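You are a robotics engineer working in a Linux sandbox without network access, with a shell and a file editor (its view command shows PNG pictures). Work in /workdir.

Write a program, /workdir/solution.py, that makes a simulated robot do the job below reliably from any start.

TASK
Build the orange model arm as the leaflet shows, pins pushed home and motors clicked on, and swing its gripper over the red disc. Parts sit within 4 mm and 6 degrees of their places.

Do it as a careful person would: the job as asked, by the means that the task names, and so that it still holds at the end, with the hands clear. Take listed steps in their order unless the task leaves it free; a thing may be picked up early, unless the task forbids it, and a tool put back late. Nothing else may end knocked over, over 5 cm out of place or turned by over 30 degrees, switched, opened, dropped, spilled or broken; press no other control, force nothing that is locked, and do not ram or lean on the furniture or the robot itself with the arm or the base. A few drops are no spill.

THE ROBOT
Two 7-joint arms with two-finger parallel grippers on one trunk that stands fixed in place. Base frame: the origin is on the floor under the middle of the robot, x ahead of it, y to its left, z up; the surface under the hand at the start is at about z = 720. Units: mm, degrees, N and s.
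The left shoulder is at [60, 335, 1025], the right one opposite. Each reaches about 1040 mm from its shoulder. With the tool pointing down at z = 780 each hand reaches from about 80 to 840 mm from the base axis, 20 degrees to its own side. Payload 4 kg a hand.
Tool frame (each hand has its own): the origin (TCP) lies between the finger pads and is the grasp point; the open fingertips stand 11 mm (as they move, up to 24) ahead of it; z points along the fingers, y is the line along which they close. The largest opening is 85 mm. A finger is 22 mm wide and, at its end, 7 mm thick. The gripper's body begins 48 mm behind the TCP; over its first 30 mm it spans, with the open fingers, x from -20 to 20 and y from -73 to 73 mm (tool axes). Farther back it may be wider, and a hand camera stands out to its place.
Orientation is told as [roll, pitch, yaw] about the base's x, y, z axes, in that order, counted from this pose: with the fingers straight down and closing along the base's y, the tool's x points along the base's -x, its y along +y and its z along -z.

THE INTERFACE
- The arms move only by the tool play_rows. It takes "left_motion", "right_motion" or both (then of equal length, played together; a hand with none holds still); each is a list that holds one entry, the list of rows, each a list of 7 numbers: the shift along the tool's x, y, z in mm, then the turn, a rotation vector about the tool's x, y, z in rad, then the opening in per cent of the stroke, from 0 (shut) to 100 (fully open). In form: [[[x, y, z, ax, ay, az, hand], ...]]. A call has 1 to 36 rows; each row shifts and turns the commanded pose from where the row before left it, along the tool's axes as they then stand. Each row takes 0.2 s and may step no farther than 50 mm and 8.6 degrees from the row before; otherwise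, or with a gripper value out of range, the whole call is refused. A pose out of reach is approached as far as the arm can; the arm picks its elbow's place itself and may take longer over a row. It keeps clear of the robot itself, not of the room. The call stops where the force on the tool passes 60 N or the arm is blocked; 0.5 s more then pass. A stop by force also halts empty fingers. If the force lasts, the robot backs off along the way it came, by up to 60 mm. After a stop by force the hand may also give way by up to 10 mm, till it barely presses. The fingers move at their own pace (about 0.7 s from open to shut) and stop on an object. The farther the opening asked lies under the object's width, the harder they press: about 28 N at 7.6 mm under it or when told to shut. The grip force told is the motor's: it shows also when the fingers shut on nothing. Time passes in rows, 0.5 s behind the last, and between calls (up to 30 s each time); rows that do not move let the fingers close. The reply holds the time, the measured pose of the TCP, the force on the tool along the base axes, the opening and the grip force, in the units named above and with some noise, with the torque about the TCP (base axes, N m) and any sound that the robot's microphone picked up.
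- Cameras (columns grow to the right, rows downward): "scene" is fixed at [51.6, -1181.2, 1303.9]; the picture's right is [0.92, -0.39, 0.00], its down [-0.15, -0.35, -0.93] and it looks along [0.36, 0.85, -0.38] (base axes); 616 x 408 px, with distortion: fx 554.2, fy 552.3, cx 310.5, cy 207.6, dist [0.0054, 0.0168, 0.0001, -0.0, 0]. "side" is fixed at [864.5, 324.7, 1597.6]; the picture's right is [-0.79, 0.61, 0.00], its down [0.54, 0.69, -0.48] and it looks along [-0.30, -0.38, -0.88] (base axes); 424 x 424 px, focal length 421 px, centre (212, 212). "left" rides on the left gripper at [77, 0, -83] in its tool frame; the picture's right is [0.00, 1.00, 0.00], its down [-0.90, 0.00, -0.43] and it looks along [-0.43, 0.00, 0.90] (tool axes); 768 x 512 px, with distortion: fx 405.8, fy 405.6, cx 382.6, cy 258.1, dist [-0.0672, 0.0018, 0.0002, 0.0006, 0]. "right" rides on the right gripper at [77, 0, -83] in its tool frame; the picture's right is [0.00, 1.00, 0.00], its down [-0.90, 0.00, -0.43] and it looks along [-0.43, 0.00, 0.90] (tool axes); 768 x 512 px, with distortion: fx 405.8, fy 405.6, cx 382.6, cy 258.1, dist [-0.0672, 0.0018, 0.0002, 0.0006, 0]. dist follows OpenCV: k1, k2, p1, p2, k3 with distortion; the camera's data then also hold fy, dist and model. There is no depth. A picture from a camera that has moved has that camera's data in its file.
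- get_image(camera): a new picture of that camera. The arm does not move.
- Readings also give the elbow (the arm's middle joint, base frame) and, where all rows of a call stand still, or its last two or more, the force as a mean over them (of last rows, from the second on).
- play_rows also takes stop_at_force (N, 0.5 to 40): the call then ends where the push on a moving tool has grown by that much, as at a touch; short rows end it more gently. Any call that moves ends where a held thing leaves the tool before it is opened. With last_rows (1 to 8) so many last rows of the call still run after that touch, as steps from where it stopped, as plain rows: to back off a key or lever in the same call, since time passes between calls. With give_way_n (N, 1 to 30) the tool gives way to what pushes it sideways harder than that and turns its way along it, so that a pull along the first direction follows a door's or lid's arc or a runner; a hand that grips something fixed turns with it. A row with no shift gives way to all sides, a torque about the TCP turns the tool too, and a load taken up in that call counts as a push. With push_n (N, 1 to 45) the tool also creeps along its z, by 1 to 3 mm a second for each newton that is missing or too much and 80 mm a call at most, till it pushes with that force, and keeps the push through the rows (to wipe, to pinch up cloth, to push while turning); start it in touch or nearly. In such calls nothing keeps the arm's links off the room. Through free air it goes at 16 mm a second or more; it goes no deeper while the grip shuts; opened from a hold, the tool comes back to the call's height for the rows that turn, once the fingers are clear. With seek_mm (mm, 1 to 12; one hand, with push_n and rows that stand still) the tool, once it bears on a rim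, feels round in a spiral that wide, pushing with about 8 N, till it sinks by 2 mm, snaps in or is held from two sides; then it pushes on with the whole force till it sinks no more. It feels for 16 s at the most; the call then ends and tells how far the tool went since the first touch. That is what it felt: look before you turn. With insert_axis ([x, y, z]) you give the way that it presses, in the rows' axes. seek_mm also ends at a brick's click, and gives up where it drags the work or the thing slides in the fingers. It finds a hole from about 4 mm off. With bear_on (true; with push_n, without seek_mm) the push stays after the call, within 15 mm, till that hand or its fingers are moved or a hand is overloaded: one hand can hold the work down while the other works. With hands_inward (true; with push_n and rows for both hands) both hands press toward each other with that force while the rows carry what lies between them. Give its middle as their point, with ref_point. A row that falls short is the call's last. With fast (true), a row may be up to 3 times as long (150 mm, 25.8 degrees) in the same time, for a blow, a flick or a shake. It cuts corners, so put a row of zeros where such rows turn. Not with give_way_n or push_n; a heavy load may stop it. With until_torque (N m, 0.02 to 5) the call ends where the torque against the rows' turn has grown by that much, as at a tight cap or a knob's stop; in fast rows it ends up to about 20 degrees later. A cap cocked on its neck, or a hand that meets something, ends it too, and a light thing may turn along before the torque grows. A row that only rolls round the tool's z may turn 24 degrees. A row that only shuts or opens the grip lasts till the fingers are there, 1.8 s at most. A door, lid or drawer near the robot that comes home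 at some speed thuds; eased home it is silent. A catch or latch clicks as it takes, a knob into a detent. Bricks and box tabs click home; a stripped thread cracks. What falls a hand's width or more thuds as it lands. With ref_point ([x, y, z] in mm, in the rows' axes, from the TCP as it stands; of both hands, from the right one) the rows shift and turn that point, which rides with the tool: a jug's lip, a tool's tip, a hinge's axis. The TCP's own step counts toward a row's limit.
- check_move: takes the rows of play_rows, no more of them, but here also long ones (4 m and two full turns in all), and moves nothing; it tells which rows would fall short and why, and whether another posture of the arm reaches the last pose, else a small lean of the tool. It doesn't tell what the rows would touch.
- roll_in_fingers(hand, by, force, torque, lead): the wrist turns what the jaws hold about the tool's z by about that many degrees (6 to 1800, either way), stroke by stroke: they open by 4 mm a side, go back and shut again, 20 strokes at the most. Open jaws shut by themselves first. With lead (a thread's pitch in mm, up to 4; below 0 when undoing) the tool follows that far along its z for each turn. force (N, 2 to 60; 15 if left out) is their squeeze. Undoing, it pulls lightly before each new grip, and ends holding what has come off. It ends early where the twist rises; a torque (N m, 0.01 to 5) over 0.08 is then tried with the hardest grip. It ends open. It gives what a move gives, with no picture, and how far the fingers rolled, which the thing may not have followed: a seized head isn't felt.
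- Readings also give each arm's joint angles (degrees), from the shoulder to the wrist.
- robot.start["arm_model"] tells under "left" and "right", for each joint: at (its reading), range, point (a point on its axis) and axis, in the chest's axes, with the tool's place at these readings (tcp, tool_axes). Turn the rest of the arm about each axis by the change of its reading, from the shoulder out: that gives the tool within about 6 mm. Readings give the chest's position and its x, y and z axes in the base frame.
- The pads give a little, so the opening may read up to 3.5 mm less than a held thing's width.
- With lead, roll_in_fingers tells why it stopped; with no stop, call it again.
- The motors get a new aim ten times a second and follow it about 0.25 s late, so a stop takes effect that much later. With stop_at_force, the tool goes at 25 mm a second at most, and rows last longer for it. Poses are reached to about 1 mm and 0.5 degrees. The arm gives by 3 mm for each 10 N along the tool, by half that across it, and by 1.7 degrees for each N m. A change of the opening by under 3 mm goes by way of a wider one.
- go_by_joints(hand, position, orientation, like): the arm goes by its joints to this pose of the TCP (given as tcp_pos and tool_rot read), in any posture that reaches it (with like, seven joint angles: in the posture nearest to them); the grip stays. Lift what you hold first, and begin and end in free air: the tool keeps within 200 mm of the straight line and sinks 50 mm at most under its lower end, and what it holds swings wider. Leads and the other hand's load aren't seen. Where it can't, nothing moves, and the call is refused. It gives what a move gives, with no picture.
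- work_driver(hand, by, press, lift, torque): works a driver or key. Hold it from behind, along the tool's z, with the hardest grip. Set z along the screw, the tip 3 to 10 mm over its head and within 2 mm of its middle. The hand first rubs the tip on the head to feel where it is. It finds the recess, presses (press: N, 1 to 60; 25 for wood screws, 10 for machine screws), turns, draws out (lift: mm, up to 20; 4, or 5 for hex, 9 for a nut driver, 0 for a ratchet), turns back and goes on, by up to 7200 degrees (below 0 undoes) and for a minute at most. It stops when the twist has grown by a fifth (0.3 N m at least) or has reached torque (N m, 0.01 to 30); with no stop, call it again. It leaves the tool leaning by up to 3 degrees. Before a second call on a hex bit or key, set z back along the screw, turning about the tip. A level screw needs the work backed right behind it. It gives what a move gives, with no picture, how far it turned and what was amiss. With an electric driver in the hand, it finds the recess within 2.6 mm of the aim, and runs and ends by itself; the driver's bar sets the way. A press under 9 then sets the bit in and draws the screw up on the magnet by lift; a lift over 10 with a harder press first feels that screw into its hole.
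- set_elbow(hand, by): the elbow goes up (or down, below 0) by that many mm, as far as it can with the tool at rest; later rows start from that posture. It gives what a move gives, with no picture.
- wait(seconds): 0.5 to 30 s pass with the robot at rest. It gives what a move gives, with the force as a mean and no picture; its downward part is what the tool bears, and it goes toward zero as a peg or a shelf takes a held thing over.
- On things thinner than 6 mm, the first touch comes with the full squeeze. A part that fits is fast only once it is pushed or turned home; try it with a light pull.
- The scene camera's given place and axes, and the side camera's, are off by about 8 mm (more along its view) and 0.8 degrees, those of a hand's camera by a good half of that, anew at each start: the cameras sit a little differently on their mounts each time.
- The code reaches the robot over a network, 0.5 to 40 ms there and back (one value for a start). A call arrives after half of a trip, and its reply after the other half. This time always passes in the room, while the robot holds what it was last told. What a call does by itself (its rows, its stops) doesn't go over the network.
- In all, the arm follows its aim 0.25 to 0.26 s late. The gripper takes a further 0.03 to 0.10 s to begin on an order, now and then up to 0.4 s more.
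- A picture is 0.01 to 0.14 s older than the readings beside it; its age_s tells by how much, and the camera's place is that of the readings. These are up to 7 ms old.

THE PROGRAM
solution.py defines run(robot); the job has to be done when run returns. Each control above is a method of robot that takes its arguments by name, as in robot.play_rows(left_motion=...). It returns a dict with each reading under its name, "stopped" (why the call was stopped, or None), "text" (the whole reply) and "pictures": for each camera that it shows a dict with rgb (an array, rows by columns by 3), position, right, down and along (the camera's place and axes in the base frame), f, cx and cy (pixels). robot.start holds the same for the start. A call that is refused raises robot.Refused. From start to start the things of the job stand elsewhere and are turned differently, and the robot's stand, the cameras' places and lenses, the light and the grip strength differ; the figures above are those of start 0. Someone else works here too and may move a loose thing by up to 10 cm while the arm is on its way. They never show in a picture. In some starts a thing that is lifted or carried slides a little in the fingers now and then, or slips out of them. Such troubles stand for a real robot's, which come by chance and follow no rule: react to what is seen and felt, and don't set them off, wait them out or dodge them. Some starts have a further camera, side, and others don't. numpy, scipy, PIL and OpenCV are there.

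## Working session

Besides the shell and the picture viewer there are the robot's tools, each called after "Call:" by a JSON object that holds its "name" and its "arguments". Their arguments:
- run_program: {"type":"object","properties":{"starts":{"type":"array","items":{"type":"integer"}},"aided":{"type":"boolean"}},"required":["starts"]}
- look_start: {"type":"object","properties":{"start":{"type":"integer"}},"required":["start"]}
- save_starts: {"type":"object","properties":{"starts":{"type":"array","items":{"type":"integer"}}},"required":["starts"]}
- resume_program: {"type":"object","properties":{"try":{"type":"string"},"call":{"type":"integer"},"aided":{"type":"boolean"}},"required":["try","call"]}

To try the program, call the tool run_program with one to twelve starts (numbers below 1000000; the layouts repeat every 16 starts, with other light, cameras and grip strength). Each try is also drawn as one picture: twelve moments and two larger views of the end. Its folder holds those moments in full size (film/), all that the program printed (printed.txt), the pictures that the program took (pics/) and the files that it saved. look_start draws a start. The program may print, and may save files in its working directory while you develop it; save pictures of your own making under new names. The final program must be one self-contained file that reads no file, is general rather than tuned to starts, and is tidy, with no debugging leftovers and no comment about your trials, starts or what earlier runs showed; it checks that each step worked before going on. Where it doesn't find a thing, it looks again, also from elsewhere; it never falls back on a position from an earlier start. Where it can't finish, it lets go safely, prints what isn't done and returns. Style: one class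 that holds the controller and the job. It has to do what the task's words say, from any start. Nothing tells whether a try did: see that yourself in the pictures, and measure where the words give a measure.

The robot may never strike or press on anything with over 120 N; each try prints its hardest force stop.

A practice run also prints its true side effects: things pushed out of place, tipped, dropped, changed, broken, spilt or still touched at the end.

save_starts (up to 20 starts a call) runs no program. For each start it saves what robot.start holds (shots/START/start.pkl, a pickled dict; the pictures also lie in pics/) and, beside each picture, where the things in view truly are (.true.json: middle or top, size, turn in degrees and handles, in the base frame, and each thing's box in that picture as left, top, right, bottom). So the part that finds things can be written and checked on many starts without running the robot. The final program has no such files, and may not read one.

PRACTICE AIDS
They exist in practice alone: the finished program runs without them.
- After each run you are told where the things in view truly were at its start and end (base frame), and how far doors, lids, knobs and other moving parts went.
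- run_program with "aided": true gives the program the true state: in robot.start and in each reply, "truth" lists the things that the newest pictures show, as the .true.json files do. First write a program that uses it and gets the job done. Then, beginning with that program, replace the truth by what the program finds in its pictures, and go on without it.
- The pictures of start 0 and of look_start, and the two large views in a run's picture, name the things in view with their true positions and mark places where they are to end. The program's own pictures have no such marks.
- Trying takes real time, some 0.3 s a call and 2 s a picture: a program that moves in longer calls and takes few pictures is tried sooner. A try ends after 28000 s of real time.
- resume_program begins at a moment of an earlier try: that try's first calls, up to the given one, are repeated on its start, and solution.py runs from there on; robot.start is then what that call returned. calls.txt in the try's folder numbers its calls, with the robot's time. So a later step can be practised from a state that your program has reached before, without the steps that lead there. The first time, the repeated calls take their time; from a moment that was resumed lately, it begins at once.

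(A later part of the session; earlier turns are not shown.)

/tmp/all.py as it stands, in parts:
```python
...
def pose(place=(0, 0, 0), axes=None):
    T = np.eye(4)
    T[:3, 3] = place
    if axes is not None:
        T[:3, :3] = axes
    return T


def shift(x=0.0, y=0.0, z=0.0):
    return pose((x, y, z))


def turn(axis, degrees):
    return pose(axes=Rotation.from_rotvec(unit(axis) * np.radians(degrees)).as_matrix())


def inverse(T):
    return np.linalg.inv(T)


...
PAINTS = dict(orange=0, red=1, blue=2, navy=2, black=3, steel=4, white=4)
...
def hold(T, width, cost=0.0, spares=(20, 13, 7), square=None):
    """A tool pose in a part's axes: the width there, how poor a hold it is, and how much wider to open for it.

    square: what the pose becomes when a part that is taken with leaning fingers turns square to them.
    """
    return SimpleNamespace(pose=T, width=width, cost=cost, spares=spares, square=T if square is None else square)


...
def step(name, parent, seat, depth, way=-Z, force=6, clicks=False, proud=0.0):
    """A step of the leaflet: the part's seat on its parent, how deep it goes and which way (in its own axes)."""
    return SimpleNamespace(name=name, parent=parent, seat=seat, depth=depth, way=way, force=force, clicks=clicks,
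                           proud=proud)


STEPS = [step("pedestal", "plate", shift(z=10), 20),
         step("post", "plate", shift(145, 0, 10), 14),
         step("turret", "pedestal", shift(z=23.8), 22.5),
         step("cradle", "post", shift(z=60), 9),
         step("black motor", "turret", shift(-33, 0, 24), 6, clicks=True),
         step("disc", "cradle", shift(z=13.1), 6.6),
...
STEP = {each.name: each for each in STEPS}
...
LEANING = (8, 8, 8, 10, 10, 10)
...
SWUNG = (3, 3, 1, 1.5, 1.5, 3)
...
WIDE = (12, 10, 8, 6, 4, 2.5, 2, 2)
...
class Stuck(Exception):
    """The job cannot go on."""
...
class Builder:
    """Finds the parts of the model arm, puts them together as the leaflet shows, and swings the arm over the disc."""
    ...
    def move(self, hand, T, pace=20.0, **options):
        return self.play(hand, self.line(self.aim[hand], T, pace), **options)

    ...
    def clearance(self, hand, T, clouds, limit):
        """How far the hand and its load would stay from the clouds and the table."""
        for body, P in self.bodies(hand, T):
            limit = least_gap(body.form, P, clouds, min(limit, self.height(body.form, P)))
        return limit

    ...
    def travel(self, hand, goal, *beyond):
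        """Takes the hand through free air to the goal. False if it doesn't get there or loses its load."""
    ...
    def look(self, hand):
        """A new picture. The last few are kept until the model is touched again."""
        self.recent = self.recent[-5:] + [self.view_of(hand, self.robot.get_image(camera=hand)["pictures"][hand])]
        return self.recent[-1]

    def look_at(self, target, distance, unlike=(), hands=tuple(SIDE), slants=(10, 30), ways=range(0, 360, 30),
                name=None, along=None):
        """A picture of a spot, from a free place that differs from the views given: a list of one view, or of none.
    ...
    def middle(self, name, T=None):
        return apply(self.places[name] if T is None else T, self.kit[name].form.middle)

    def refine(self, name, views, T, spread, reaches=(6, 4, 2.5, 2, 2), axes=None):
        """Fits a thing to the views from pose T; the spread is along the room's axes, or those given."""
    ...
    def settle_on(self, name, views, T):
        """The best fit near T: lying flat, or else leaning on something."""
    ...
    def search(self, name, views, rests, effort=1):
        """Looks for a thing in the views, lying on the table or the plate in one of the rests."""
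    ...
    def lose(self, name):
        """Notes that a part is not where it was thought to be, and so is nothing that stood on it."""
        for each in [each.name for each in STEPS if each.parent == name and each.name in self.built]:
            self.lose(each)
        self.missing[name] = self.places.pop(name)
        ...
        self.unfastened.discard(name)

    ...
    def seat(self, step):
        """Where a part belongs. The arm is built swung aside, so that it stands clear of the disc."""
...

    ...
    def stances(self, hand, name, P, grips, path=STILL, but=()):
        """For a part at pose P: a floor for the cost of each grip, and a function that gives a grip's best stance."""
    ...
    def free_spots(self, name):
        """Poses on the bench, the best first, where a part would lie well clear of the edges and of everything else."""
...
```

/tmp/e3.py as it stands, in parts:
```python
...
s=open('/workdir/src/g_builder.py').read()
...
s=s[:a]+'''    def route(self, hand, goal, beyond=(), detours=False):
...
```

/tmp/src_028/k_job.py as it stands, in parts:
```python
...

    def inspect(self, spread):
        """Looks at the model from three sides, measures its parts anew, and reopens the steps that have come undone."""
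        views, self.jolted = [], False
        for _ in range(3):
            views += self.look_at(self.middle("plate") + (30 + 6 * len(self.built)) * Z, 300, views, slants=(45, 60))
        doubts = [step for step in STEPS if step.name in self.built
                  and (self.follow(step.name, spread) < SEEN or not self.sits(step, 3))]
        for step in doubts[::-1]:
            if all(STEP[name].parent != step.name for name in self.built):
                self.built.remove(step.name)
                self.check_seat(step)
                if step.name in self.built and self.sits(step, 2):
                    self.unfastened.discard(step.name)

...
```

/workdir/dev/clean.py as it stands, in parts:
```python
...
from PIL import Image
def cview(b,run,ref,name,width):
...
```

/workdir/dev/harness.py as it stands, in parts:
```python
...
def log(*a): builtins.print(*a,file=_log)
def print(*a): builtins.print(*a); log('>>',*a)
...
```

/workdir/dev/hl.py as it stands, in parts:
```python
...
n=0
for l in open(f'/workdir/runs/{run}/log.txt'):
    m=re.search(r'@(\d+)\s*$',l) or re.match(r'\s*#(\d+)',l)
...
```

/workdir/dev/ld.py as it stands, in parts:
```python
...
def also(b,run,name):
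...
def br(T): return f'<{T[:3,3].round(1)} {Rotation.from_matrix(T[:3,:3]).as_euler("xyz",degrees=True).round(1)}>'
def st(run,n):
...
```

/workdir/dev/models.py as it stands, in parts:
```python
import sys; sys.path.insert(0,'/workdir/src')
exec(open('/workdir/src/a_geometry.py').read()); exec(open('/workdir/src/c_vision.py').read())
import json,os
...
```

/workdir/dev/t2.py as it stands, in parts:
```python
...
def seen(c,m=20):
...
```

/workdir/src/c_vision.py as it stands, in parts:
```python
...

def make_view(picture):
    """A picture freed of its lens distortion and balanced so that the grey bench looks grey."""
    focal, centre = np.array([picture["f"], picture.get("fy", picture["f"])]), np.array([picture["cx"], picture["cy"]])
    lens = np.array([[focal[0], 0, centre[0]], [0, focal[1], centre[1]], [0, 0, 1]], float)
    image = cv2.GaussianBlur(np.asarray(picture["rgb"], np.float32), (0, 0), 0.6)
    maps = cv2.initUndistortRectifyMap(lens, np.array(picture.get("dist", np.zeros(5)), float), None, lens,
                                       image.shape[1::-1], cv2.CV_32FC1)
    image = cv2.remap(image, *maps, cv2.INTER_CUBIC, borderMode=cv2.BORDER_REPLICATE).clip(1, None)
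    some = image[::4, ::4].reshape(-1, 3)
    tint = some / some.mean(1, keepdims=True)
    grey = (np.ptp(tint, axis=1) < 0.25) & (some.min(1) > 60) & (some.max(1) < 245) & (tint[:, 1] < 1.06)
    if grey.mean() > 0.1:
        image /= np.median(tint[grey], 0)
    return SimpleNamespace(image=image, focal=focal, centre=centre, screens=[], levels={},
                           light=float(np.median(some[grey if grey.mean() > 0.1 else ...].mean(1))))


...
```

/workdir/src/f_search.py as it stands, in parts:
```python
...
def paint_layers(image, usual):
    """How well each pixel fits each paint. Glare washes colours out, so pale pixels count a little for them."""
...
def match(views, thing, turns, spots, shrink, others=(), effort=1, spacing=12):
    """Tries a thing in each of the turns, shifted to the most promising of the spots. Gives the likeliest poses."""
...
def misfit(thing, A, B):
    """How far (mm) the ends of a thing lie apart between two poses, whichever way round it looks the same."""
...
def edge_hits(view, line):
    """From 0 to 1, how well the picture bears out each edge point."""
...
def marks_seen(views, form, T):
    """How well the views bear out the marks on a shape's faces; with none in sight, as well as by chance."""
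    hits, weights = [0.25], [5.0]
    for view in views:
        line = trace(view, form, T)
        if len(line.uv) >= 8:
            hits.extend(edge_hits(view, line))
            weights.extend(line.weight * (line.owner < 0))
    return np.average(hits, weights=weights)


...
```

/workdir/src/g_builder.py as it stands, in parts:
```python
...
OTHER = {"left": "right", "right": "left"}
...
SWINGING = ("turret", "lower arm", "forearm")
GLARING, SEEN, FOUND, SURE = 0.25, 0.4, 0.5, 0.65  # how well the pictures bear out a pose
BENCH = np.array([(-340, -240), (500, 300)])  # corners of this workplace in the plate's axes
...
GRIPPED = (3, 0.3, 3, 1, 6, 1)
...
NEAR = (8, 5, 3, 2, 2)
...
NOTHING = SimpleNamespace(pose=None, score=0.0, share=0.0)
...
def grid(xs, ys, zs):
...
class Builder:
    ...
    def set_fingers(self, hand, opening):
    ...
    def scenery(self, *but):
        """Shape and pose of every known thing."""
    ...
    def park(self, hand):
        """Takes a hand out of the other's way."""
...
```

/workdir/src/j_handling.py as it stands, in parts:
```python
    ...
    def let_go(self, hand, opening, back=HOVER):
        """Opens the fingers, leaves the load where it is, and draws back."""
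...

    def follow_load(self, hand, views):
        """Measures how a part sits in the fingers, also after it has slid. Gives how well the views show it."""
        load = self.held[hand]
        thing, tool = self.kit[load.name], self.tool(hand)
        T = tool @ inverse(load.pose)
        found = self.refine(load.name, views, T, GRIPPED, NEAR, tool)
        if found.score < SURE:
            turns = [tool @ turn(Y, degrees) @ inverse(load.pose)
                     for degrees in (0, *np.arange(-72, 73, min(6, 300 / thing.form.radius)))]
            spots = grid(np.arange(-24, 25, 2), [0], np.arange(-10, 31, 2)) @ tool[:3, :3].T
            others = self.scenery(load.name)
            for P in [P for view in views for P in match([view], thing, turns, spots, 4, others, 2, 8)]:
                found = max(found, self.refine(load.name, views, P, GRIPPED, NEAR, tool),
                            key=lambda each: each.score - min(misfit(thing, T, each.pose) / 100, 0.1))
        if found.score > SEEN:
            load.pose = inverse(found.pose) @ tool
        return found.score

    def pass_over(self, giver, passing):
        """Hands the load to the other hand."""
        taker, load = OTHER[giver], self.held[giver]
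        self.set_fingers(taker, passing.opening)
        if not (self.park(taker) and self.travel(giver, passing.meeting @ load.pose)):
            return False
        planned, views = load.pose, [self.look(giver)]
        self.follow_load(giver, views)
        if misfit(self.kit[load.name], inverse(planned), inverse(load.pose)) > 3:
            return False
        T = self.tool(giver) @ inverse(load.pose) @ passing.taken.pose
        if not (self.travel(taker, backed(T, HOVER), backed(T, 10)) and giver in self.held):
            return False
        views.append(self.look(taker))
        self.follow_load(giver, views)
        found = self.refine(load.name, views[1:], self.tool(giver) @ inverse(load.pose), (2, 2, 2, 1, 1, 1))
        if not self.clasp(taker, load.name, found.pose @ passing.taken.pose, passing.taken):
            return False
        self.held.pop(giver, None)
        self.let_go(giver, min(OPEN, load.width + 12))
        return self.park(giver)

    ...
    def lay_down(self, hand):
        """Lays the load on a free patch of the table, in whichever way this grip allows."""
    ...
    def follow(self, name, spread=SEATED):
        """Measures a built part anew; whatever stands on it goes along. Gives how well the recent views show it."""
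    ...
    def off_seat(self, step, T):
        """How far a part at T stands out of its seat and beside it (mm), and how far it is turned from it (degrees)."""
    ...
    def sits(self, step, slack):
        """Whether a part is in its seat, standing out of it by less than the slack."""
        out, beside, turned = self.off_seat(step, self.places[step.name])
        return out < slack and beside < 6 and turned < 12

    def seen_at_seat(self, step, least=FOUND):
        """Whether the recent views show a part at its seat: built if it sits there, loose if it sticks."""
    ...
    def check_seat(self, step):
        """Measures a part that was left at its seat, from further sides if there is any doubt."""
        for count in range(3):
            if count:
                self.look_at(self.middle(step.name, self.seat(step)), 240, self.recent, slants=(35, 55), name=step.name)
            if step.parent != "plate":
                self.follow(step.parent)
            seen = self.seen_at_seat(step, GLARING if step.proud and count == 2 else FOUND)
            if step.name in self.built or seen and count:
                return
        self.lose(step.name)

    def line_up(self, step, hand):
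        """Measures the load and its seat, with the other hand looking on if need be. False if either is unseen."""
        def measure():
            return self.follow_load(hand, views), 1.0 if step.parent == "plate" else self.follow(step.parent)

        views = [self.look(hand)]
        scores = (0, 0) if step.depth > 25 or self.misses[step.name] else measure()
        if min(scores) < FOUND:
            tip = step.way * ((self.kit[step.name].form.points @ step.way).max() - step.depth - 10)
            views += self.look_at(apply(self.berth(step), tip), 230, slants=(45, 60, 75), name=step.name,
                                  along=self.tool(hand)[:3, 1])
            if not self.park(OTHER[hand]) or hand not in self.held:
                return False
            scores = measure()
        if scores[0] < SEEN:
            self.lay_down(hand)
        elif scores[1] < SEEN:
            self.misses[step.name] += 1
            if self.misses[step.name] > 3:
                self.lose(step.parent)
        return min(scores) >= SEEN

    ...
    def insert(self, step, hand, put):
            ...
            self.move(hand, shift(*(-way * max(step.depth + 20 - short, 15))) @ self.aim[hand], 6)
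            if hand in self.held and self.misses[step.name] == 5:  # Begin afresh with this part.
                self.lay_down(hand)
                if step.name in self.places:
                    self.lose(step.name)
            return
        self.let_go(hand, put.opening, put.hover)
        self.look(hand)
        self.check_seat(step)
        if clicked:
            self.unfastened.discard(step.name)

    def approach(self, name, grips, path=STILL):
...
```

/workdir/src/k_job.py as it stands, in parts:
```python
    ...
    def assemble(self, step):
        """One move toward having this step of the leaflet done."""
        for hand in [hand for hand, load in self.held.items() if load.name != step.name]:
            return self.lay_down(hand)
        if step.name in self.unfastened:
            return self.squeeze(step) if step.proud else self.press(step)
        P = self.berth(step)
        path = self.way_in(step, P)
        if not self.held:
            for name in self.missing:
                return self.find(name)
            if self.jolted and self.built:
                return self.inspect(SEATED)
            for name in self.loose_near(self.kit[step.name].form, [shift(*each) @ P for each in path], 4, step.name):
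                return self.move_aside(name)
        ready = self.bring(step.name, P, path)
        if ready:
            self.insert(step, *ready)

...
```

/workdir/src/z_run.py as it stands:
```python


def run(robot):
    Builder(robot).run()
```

```bash
cd /workdir; rm -rf /tmp/src_030; cp -r src /tmp/src_030; cat > /tmp/ed.py <<'E'
def rep(f,a,b):
    p='/workdir/src/'+f; s=open(p).read(); assert s.count(a)==1,(f,a,s.count(a)); open(p,'w').write(s.replace(a,b))
def between(f,a,b,new):
    p='/workdir/src/'+f; s=open(p).read(); i=s.index(a); j=s.index(b,i); open(p,'w').write(s[:i]+new+s[j:])
E
cat > /tmp/e1.py <<'E'
exec(open('/tmp/ed.py').read())
rep('c_vision.py','''def make_view(picture):''','''def unpatterned(image, light):
    """The picture without the thin white lines on the red disc, whose edges outshine the disc's own."""
    ball = cv2.getStructuringElement(cv2.MORPH_ELLIPSE, (9, 9))
    red = cv2.morphologyEx(np.uint8(paint_layers(image, light)[..., PAINTS["red"]] > 0.5), cv2.MORPH_CLOSE, ball)
    return np.where(red[..., None], cv2.morphologyEx(image, cv2.MORPH_OPEN, ball), image)


def make_view(picture):''')
rep('c_vision.py','''    return SimpleNamespace(image=image, focal=focal, centre=centre, screens=[], levels={},
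                           light=float(np.median(some[grey if grey.mean() > 0.1 else ...].mean(1))))
''','''    light = float(np.median(some[grey if grey.mean() > 0.1 else ...].mean(1)))
    return SimpleNamespace(image=unpatterned(image, light), patterned=image, light=light, focal=focal, centre=centre,
                           screens=[], levels={})
''')
rep('f_search.py','''            hits.extend(edge_hits(view, line))
''','''            hits.extend(edge_hits(SimpleNamespace(image=view.patterned), line))
''')
between('j_handling.py','    def follow_load','    def pass_over','''    def fit_load(self, hand, views):
        """The likeliest pose of the load: about where it was, or else anywhere between the fingers."""
        load, tool = self.held[hand], self.tool(hand)
        thing, T = self.kit[load.name], tool @ inverse(load.pose)

        def best(starts):
            fits = [self.refine(load.name, views, P, GRIPPED, NEAR, tool) for P in starts]
            return max(fits, key=lambda each: each.score - min(misfit(thing, T, each.pose) / 100, 0.1))

        found = best([T])
        if found.score < PLAIN:
            found = best([T, *(tool @ shift(x) @ inverse(load.square) for x in (0, -3, 3))])
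        if found.score < SURE:
            turns = [tool @ turn(Y, degrees) @ inverse(load.pose)
                     for degrees in (0, *np.arange(-72, 73, min(6, 300 / thing.form.radius)))]
            spots = grid(np.arange(-24, 25, 2), [0], np.arange(-10, 31, 2)) @ tool[:3, :3].T
            others = self.scenery(load.name)
            found = best([found.pose] + [P for view in views for P in match([view], thing, turns, spots, 4, others, 2, 8)])
        return found

    def follow_load(self, hand, views):
        """Measures how a part sits in the fingers, from a second side if it has slid. Gives how well it is seen."""
        load, found = self.held[hand], self.fit_load(hand, views)
        thing, T = self.kit[load.name], self.tool(hand) @ inverse(load.pose)
        if len(views) == 1 and misfit(thing, T, found.pose) > 3 + thing.form.radius / 25:
            views = views + self.look_at(self.middle(load.name, T), 230, views, slants=(45, 60, 75), name=load.name)
            self.park(OTHER[hand])
            found = self.fit_load(hand, views) if hand in self.held else NOTHING
        if found.score > SEEN:
            load.pose = inverse(found.pose) @ self.tool(hand)
        return found.score

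''')
rep('g_builder.py','''GLARING, SEEN, FOUND, SURE = 0.25, 0.4, 0.5, 0.65 ''','''GLARING, SEEN, FOUND, SURE, PLAIN = 0.25, 0.4, 0.5, 0.65, 0.8 ''')
rep('j_handling.py','''        self.set_fingers(taker, passing.opening)
        if not (self.park(taker)''','''        if not (self.park(taker)''')
rep('j_handling.py','''        if misfit(self.kit[load.name], inverse(planned), inverse(load.pose)) > 3:
            return False
''','''        if giver not in self.held or misfit(self.kit[load.name], inverse(planned), inverse(load.pose)) > 3:
            return False
        self.set_fingers(taker, passing.opening)
''')
E
python3 /tmp/e1.py; grep -n "def lay_down" -A22 src/j_handling.py
```

```text
135:    def lay_down(self, hand):
136-        """Lays the load on a free patch of the table, in whichever way this grip allows."""
137-        load = self.held[hand]
138-        path = [back * Z for back in (0, 10, 30)]
139-        for (lift, bound), P in itertools.product(((0, 7), (5, 9), (12, np.inf)), self.free_spots(load.name)):
140-            put = self.stances(hand, load.name, shift(z=lift) @ P, [load], path)[1](0)
141-            if (put and put.cost < bound and self.park(OTHER[hand])
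142-                    and self.travel(hand, shift(z=30) @ put.pose, put.pose)):
143-                self.follow_load(hand, [self.look(hand)])
144-                drop = self.clearance(hand, self.tool(hand), [], np.inf)
145-                self.move(hand, shift(z=-drop - 1 + lift / 6) @ self.tool(hand), 5, stop_at_force=4)
146-                self.let_go(hand, put.opening, put.hover)
147-                if load.name in self.places:
148-                    found = self.settle_on(load.name, [self.look(hand)], P @ put.twin)
149-                    self.places[load.name] = found.pose
150-                    if found.score < FOUND:
151-                        self.lose(load.name)
152-            if hand not in self.held:
153-                return
154-        raise Stuck(f"there is no room to lay down the {load.name}")
155-
156-    def best_stance(self, name, P, grips, path=STILL, but=()):
157-        """The hand and the stance that suit a part at pose P best, or None."""
```

```bash
cd /workdir; cat > /tmp/e2.py <<'E'
exec(open('/tmp/ed.py').read())
between('j_handling.py','        def best(starts):','    def follow_load','''        def best(starts, *rivals):
            fits = [*rivals, *(self.refine(load.name, views, P, GRIPPED, NEAR, tool) for P in starts)]
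            return max(fits, key=lambda each: each.score - min(misfit(thing, T, each.pose) / 100, 0.1))

        found = best([T])
        if found.score < PLAIN:
            found = best([tool @ shift(x) @ inverse(load.square) for x in (0, -3, 3)], found)
        if found.score < SURE:
            turns = [tool @ turn(Y, degrees) @ inverse(load.pose)
                     for degrees in (0, *np.arange(-72, 73, min(6, 300 / thing.form.radius)))]
            spots = grid(np.arange(-24, 25, 2), [0], np.arange(-10, 31, 2)) @ tool[:3, :3].T
            others = self.scenery(load.name)
            found = best([P for view in views for P in match([view], thing, turns, spots, 4, others, 2, 8)], found)
        return found

''')
between('j_handling.py','    def lay_down','    def best_stance','''    def lay_down(self, hand):
        """Lays the load on a free patch of the table, in whichever way this grip allows."""
        load, path = self.held[hand], [back * Z for back in (0, 10, 30)]
        ways = (load, 0, 7), (load, 5, 9), (load, 12, np.inf), (hold(load.square, load.width), 12, np.inf)
        for (grip, lift, bound), P in itertools.product(ways, self.free_spots(load.name)):
            put = self.stances(hand, load.name, shift(z=lift) @ P, [grip], path)[1](0)
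            if (put and put.cost < bound and self.park(OTHER[hand])
                    and self.travel(hand, shift(z=30) @ put.pose, put.pose)):
                self.follow_load(hand, [self.look(hand)])
                if hand in self.held:
                    drop = self.clearance(hand, self.tool(hand), [], np.inf)
                    self.move(hand, shift(z=-drop - 1 + lift / 6) @ self.tool(hand), 5, stop_at_force=4)
                    self.let_go(hand, put.opening, put.hover)
                if load.name in self.places:
                    found = self.settle_on(load.name, [self.look(hand)], P @ put.twin)
                    self.places[load.name] = found.pose
                    if found.score < FOUND:
                        self.lose(load.name)
            if hand not in self.held:
                return
        raise Stuck(f"there is no room to lay down the {load.name}")

''')
rep('j_handling.py','''        if min(scores) < FOUND:
            tip''','''        if min(scores) < FOUND and hand in self.held:
            tip''')
rep('j_handling.py','''        if scores[0] < SEEN:
            self.lay_down(hand)
''','''        if hand not in self.held:
            return False
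        if scores[0] < SEEN:
            self.lay_down(hand)
''')
rep('j_handling.py','''        self.check_seat(step)
        if clicked:
''','''        self.check_seat(step)
        self.misses[step.name] += step.name not in self.built
        if clicked:
''')
E
python3 /tmp/e2.py
cat > dev/t57.py <<'E'
# seat checks on logged first views: estimates, and the power to notice a part that is off its seat
__name__='x'
exec(open('dev/clean.py').read()); Builder.refine=_ref
import re,copy,collections
cases=[]
for f in sorted(glob.glob('runs/027*/log.txt')+glob.glob('runs/030*/log.txt')+glob.glob('runs/028*/log.txt')+glob.glob('runs/025*/log.txt')):
    t=open(f).read(); L=t.split('\n')
    if 'The arm is built' not in t: continue
    last={}
    for i,l in enumerate(L):
        m=re.search(r'check_seat\( ([a-z ]+) \)',l); p=re.search(r'pic v(\d+)',L[i-1])
        if m and p: last[m[1]]=(f.split('/')[1],p[1],m[1])
    cases+=last.values()
def old(self,step):
    best = NOTHING
    for out in np.arange(0, step.depth + step.proud + 5, step.proud or 6):
        P = self.seat(step) @ shift(*(-out * step.way))
        found = self.refine(step.name, self.recent, P, (1.5, 1.5, 1.5, 2, 2, 3), NEAR)
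        best = found if found.score > best.score + 0.03 else best
        if best.score > SURE: break
    if 0.15 < best.score < FOUND:
        askew = self.refine(step.name, self.recent, best.pose, LEANING, WIDE)
        best = askew if askew.score > FOUND + 0.1 else best
    return best
def new(self,step):
    best = NOTHING
    for out in np.arange(0, step.depth + step.proud + 5, step.proud or 6):
        P = self.seat(step) @ shift(*(-out * step.way))
        found = self.refine(step.name, self.recent, P, (1.5, 1.5, 1.5, 2, 2, 3), NEAR)
        best = found if found.score > best.score + 0.03 else best
        if best.score > PLAIN: break
    if 0.15 < best.score < PLAIN:
        askew = self.refine(step.name, self.recent, best.pose, LEANING, WIDE)
        best = askew if askew.score > max(best.score, FOUND) + 0.1 else best
    return best
rng=np.random.default_rng(1); out=[]
for run,n,name in cases[int(sys.argv[1])::2]:
    b,v=load(run,n); b.recent=[v]; s=STEP[name]
    if s.parent!='plate': b.follow(s.parent)
    row=[run,n,name]
    for f in (old,new):
        r=f(b,s); row.append((r.score,*b.off_seat(s,r.pose)) if r.pose is not None else (0,0,0,0))
    S=b.seat(s); a=rng.uniform(0,360); c=pose(S[:3,3])
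    wrong=shift(*(5*S[:3,:3]@s.way))@c@turn(turn(Z,a)[:3,0],6)@inverse(c)@shift(*(3*turn(Z,a)[:3,1]))@S
    b.seat=lambda step: wrong
    for f in (old,new):
        r=f(b,s); row.append((r.score,*b.off_seat(s,r.pose)) if r.pose is not None else (0,0,0,0))
    out.append(row)
pickle.dump(out,open(f'/tmp/t57_{sys.argv[1]}.pkl','wb'))
E
(timeout 560 python3 dev/t57.py 0 & timeout 560 python3 dev/t57.py 1; wait); cat > dev/t57b.py <<'E'
import pickle,numpy as np,collections
np.set_printoptions(suppress=True,precision=1,linewidth=200)
R=pickle.load(open('/tmp/t57_0.pkl','rb'))+pickle.load(open('/tmp/t57_1.pkl','rb')); D=collections.defaultdict(list)
for r in R: D[r[2]].append(r[3:])
for n,a in D.items():
    a=np.array(a); slack=17 if 'pin' in n else 6 if 'motor' in n else 3.5
    ok=lambda k,be,tu,sl=slack: ((a[:,k,0]>.5)&(a[:,k,1]<sl)&(a[:,k,2]<be)&(a[:,k,3]<tu)).mean()
    g=a[a[:,1,0]>.5,1]
    print(f'{n:13s}',len(a),f'good accepted old {ok(0,6,12):.2f} new {ok(1,6,12):.2f} tight {ok(1,3.5,7):.2f} tight3 {ok(1,3.5,7,min(slack,3) if slack<4 else slack):.2f}| bad accepted old {ok(2,6,12):.2f} new {ok(3,6,12):.2f} tight {ok(3,3.5,7):.2f} tight3 {ok(3,3.5,7,3):.2f}','| score',np.percentile(a[:,1,0],[10,50]).round(2).tolist(),'out',np.percentile(g[:,1],[0,50,100]),'beside',np.percentile(g[:,2],[50,100]),'turn',np.percentile(g[:,3],[50,100]))
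E
python3 dev/t57b.py
```

```text
pedestal      30 good accepted old 1.00 new 1.00 tight 1.00 tight3 1.00| bad accepted old 0.93 new 0.60 tight 0.40 tight3 0.40 | score [0.73, 0.84] out [-2.2 -0.3  0.8] beside [0.5 1.6] turn [0.8 1.6]
turret        30 good accepted old 1.00 new 1.00 tight 1.00 tight3 1.00| bad accepted old 0.47 new 0.33 tight 0.27 tight3 0.00 | score [0.85, 0.88] out [-1.7 -0.5  0.2] beside [0.4 1.6] turn [0.1 0.6]
black motor   30 good accepted old 1.00 new 1.00 tight 1.00 tight3 1.00| bad accepted old 1.00 new 1.00 tight 0.70 tight3 0.67 | score [0.53, 0.57] out [-1.  -0.1  0.3] beside [1.  2.7] turn [0.6 5.2]
lower arm     30 good accepted old 0.97 new 0.97 tight 0.97 tight3 0.97| bad accepted old 0.53 new 0.30 tight 0.30 tight3 0.27 | score [0.73, 0.81] out [-0.4  0.3  5.2] beside [0.6 1.9] turn [1.1 1.9]
forearm       30 good accepted old 1.00 new 1.00 tight 1.00 tight3 1.00| bad accepted old 0.43 new 0.33 tight 0.27 tight3 0.13 | score [0.72, 0.82] out [-3.1 -0.8  2.4] beside [1.4 3. ] turn [1.  2.2]
elbow pin     30 good accepted old 0.63 new 0.63 tight 0.53 tight3 0.53| bad accepted old 0.53 new 0.53 tight 0.40 tight3 0.00 | score [0.42, 0.58] out [5.5 6.3 9.2] beside [0.9 5.4] turn [0.7 8.5]
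gripper       30 good accepted old 0.97 new 0.93 tight 0.93 tight3 0.93| bad accepted old 0.27 new 0.10 tight 0.10 tight3 0.10 | score [0.72, 0.82] out [-1.3 -0.   5.6] beside [0.4 1.9] turn [0.8 5.6]
post          30 good accepted old 1.00 new 1.00 tight 1.00 tight3 1.00| bad accepted old 0.57 new 0.63 tight 0.47 tight3 0.40 | score [0.76, 0.83] out [-1.1 -0.7  0.3] beside [0.4 0.9] turn [0.2 0.8]
cradle        30 good accepted old 1.00 new 1.00 tight 1.00 tight3 1.00| bad accepted old 0.50 new 0.37 tight 0.37 tight3 0.37 | score [0.84, 0.92] out [-1.4 -0.4  0.9] beside [0.4 1.1] turn [0.6 2.1]
disc          30 good accepted old 1.00 new 1.00 tight 1.00 tight3 1.00| bad accepted old 0.43 new 0.27 tight 0.27 tight3 0.17 | score [0.83, 0.93] out [-0.5  0.2  1.4] beside [0.6 1.4] turn [0.8 1.6]
shoulder pin  30 good accepted old 1.00 new 0.97 tight 0.70 tight3 0.70| bad accepted old 0.90 new 0.87 tight 0.47 tight3 0.00 | score [0.68, 0.75] out [ 5.9  7.4 12.7] beside [0.9 4.9] turn [ 1.2 12.5]
blue motor    30 good accepted old 1.00 new 1.00 tight 1.00 tight3 1.00| bad accepted old 0.93 new 0.93 tight 0.93 tight3 0.87 | score [0.63, 0.69] out [-0.9 -0.1  3.8] beside [0.7 2.4] turn [0.5 1.8]
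conduit       30 good accepted old 1.00 new 1.00 tight 1.00 tight3 1.00| bad accepted old 0.73 new 0.60 tight 0.60 tight3 0.60 | score [0.6, 0.65] out [-0.3  0.5  1.1] beside [0.7 1.2] turn [0.4 0.8]
```

```bash
cd /workdir; cat > dev/t58.py <<'E'
# final inspection: power to notice a part that is off its seat
__name__='x'
exec(open('dev/clean.py').read()); Builder.refine=_ref
import re,copy,collections
runs=[f.split('/')[1] for f in sorted(glob.glob('runs/027*/log.txt')+glob.glob('runs/030*/log.txt')+glob.glob('runs/028*/log.txt')+glob.glob('runs/025*/log.txt')) if 'The arm is built' in open(f).read()]
rng=np.random.default_rng(1); out=[]
def variants(b,s,T):
    A=b.refine(s.name,b.recent,T,SWUNG,NEAR,pose(T[:3,3]))
    P=T@shift(*(-5*s.way)); B=b.refine(s.name,b.recent,P,(3,3,3,4,4,4),NEAR,pose(T[:3,3]))
    return [(f.score*(f.share>.3),*b.off_seat(s,f.pose)) for f in (A,B if B.score>A.score+0.05 else A)]
for run in runs[int(sys.argv[1])::2]:
    t=open(f'runs/{run}/log.txt').read(); t=t[t.rindex('\ninspect('):]; ns=re.findall(r'pic v(\d+)',t)[:3]
    b,v=load(run,ns[-1]); fin=st(run,sorted(int(os.path.basename(f)[1:-4]) for f in glob.glob(f'runs/{run}/s[0-9]*.pkl'))[-1]); b.places=fin.places
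    b.recent=[also(b,run,n) for n in ns]
    for s in STEPS:
        T=b.places[s.name]; row=[run,0,s.name]; row+=variants(b,s,T)
        S=b.seat(s); a=rng.uniform(0,360); c=pose(S[:3,3]); u=S[:3,:3]@turn(Z,a)[:3,:3]
        D=shift(*(5*S[:3,:3]@s.way))@c@turn(u[:,0],6 if s.depth<15 else 0)@inverse(c)@shift(*((3 if s.depth<15 else 0)*u[:,1]))
        b.seat=lambda step: D@S
        row+=variants(b,s,D@T); del b.seat; out.append(row)
pickle.dump(out,open(f'/tmp/t57_{sys.argv[1]}.pkl','wb'))
E
(timeout 560 python3 dev/t58.py 0 & timeout 560 python3 dev/t58.py 1; wait); sed -e 's/slack=17 if.*/slack=3/' -e 's/>\.5/>.4/g' dev/t57b.py > dev/t58b.py; python3 dev/t58b.py
```

```text
pedestal      30 good accepted old 1.00 new 1.00 tight 1.00 tight3 1.00| bad accepted old 1.00 new 0.00 tight 0.00 tight3 0.00 | score [0.86, 0.89] out [-0.1  0.4  1.2] beside [0.4 1. ] turn [0.6 1.2]
post          30 good accepted old 1.00 new 1.00 tight 1.00 tight3 1.00| bad accepted old 0.90 new 0.00 tight 0.00 tight3 0.00 | score [0.7, 0.74] out [-0.7  0.   0.9] beside [0.4 0.9] turn [0.4 0.8]
turret        30 good accepted old 1.00 new 1.00 tight 1.00 tight3 1.00| bad accepted old 0.20 new 0.00 tight 0.00 tight3 0.00 | score [0.77, 0.81] out [-0.8 -0.3  0.1] beside [0.5 0.9] turn [0.7 1.2]
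cradle        30 good accepted old 1.00 new 1.00 tight 1.00 tight3 1.00| bad accepted old 0.07 new 0.00 tight 0.00 tight3 0.00 | score [0.65, 0.7] out [0.  0.3 0.6] beside [0.4 0.9] turn [0.5 1.7]
black motor   30 good accepted old 1.00 new 1.00 tight 1.00 tight3 1.00| bad accepted old 0.70 new 0.23 tight 0.13 tight3 0.13 | score [0.72, 0.78] out [-0.5 -0.   0.4] beside [1.4 1.8] turn [0.6 1.3]
disc          30 good accepted old 1.00 new 1.00 tight 1.00 tight3 1.00| bad accepted old 0.33 new 0.00 tight 0.00 tight3 0.00 | score [0.87, 0.91] out [0.5 0.6 0.9] beside [0.6 0.9] turn [0.6 1.5]
lower arm     30 good accepted old 1.00 new 1.00 tight 1.00 tight3 1.00| bad accepted old 1.00 new 0.87 tight 0.87 tight3 0.87 | score [0.76, 0.79] out [-1.6 -0.1  0.4] beside [0.6 2.1] turn [1.5 3.2]
shoulder pin  30 good accepted old 1.00 new 1.00 tight 1.00 tight3 1.00| bad accepted old 0.10 new 0.00 tight 0.00 tight3 0.00 | score [0.65, 0.75] out [-0.1  0.4  1.4] beside [1.3 2.3] turn [1.2 2.1]
forearm       30 good accepted old 1.00 new 1.00 tight 1.00 tight3 1.00| bad accepted old 0.00 new 0.00 tight 0.00 tight3 0.00 | score [0.74, 0.77] out [-0.9 -0.4  0.3] beside [0.3 1.4] turn [1.7 2.6]
blue motor    30 good accepted old 1.00 new 1.00 tight 1.00 tight3 1.00| bad accepted old 0.83 new 0.00 tight 0.00 tight3 0.00 | score [0.82, 0.85] out [-0.1  0.5  0.9] beside [0.4 1.8] turn [0.7 1.3]
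elbow pin     30 good accepted old 1.00 new 1.00 tight 1.00 tight3 1.00| bad accepted old 0.50 new 0.00 tight 0.00 tight3 0.00 | score [0.7, 0.76] out [-0.1  0.6  1. ] beside [1.3 2.5] turn [1.  1.5]
conduit       30 good accepted old 1.00 new 1.00 tight 1.00 tight3 1.00| bad accepted old 0.33 new 0.00 tight 0.00 tight3 0.00 | score [0.71, 0.78] out [-0.1  0.2  0.7] beside [0.6 1.1] turn [0.5 1.2]
gripper       30 good accepted old 1.00 new 1.00 tight 1.00 tight3 1.00| bad accepted old 0.00 new 0.00 tight 0.00 tight3 0.00 | score [0.75, 0.79] out [0.5 0.9 1.9] beside [0.8 1.3] turn [0.6 1.1]
```

```bash
cd /workdir; cat > /tmp/e3.py <<'E'
exec(open('/tmp/ed.py').read())
rep('j_handling.py','''        return out < slack and beside < 6 and turned < 12
''','''        return out < slack and (beside < 6 and turned < 12 if step.proud else beside < 4 and turned < 7)
''')
rep('j_handling.py','''            if best.score > SURE:
                break
        if 0.15 < best.score < FOUND:
            askew = self.refine(step.name, self.recent, best.pose, LEANING, WIDE)
            best = askew if askew.score > FOUND + 0.1 else best
''','''            if best.score > PLAIN:
                break
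        if 0.15 < best.score < PLAIN:
            askew = self.refine(step.name, self.recent, best.pose, LEANING, WIDE)
            best = askew if askew.score > max(best.score, FOUND) + 0.1 else best
''')
rep('j_handling.py','''        """Measures a part that was left at its seat, from further sides if there is any doubt."""
        for count in range(3):
''','''        """Measures a part that was left at its seat, from further sides if there is any doubt."""
        hard_to_feel = step.depth < 10 and not step.clicks
        for count in range(1 if hard_to_feel else 0, 3):
''')
rep('k_job.py','''    def inspect(self, spread):
        """Looks at the model from three sides, measures its parts anew, and reopens the steps that have come undone."""
''','''    def in_doubt(self, step, spread):
        """Measures a built part anew. True if it is unseen, off its seat, or fits better a little way out of it."""
        score, T = self.follow(step.name, spread), self.places[step.name]
        raised = self.refine(step.name, self.recent, T @ shift(*(-5 * step.way)), (3, 3, 3, 4, 4, 4), NEAR)
        return (score < SEEN or not self.sits(step, 3)
                or raised.score > score + 0.05 and self.off_seat(step, raised.pose)[0] > 3)

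    def inspect(self, spread):
        """Looks at the model from three sides, and reopens the steps that have come undone."""
''')
rep('k_job.py','''        doubts = [step for step in STEPS if step.name in self.built
                  and (self.follow(step.name, spread) < SEEN or not self.sits(step, 3))]
''','''        doubts = [step for step in STEPS if step.name in self.built and self.in_doubt(step, spread)]
''')
E
python3 /tmp/e3.py; cat > dev/t59.py <<'E'
__name__='x'
exec(open('dev/clean.py').read())
Builder.look_at=lambda b,*a,**k: print('  (second look)') or []
Builder.park=lambda b,h: True
b,_=load('030_start105','210'); R='029_start105','030_start105'
v=cview(b,*R,'265_right',57.7); print(b.follow_load('right',[v]), br(b.held['right'].pose))
v=cview(b,*R,'268_right',57.7); print(b.follow_load('right',[v]), br(b.held['right'].pose))
b.held={}
v=cview(b,*R,'276_right',78); b.recent=[v]
print(b.seen_at_seat(STEP['disc']), b.built, br(b.places['disc']), np.array(b.off_seat(STEP['disc'],b.places['disc'])))
print('final inspection'); f=st('030_start105',530); b.places=f.places; b.built=f.built
b.recent=[cview(b,*R,n,85) for n in ('566_right','570_right','573_right')]
Builder.refine=_ref
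print([s.name for s in STEPS if b.in_doubt(s,SWUNG)], np.array(b.off_seat(STEP['disc'],b.places['disc'])))
b.built.remove('disc'); print(b.seen_at_seat(STEP['disc']), 'disc' in b.built, br(b.places['disc']), np.array(b.off_seat(STEP['disc'],b.places['disc'])))
E
python3 dev/t59.py; python3 dev/t48.py 2>&1 | tail -60 | cut -c1-150
```

```text
    refine disc 0.71 0.98 <[ 493.4 -296.8  743.7] [   0.2    8.3 -150.4]>
    refine disc 0.71 0.98 <[ 493.4 -296.8  743.7] [   0.2    8.3 -150.4]>
    refine disc 0.73 0.98 <[ 491.9 -297.4  741.7] [  -0.     6.5 -150.4]>
    refine disc 0.92 0.98 <[ 495.  -295.7  743.4] [  -0.1   -0.5 -150.4]>
0.9214151245063452 <[ 3.2 -0.1 25.7] [ 179.7   -0.3 -179.9]>
    refine disc 0.91 0.98 <[ 577.1 -137.4  841.4] [ -1.4  -4.9 120.6]>
0.9064453779089591 <[ 3.2 -0.2 25.7] [ 179.4   -0.7 -179.9]>
    refine disc 0.65 1.00 <[ 577.8 -136.   801.8] [ -0.8  -1.8 -89.8]>
    refine disc 0.52 1.00 <[ 577.4 -137.5  807.5] [ -1.7  -1.4 -90. ]>
    refine disc 0.93 1.00 <[ 579.9 -140.1  808.1] [  5.1  -8.4 -89.6]>
True ['pedestal', 'post', 'turret', 'cradle', 'black motor'] <[ 579.9 -140.1  808.1] [  5.1  -8.4 -89.6]> [ 5.14  6.71 10.25]
final inspection
['disc'] [2.01 4.83 1.23]
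True False <[ 579.9 -139.7  808.8] [  6.2  -7.7 -93.7]> [5.26 6.88 9.2 ]
24/1 c t0 0.93 | 24/11 c t0 0.88 | 24/12 c t0 0.91 | 24/13 c t0 0.87 | 24/2 c t0 0.87 | 24/4 d t0 0.97 | 24/6 d t0 0.88 | 24/7 d t0 0.95 | 24/9 c t0 0
```

```bash
cd /workdir && awk 'length>120' src/*.py | head; wc -l src/*.py; cat dev/mk.sh dev/final.sh; cat dev/x3.py
```

```text
   255 src/a_geometry.py
    67 src/b_arm.py
   147 src/c_vision.py
   120 src/d_parts.py
   129 src/e_kit.py
   251 src/f_search.py
   300 src/g_builder.py
   271 src/h_seeing.py
   162 src/i_planning.py
   478 src/j_handling.py
    95 src/k_job.py
     4 src/z_run.py
  2279 total
#!/bin/bash
cd /workdir; cat src/[a-k]_*.py dev/harness.py "$@" > solution.py; python3 -m py_compile solution.py; rm -rf __pycache__
#!/bin/bash
cd /workdir; cat src/[a-k]_*.py src/z_run.py > solution.py; python3 -m py_compile solution.py; rm -rf __pycache__
def run(robot):
    r=Spy(robot); b=Builder(r)
    try: b.run()
    except Exception as e: log(traceback.format_exc()); print('EXC',repr(e))
    if 'gripper' in b.built: log('swing left',b.swing_left())
    finish(b)
```

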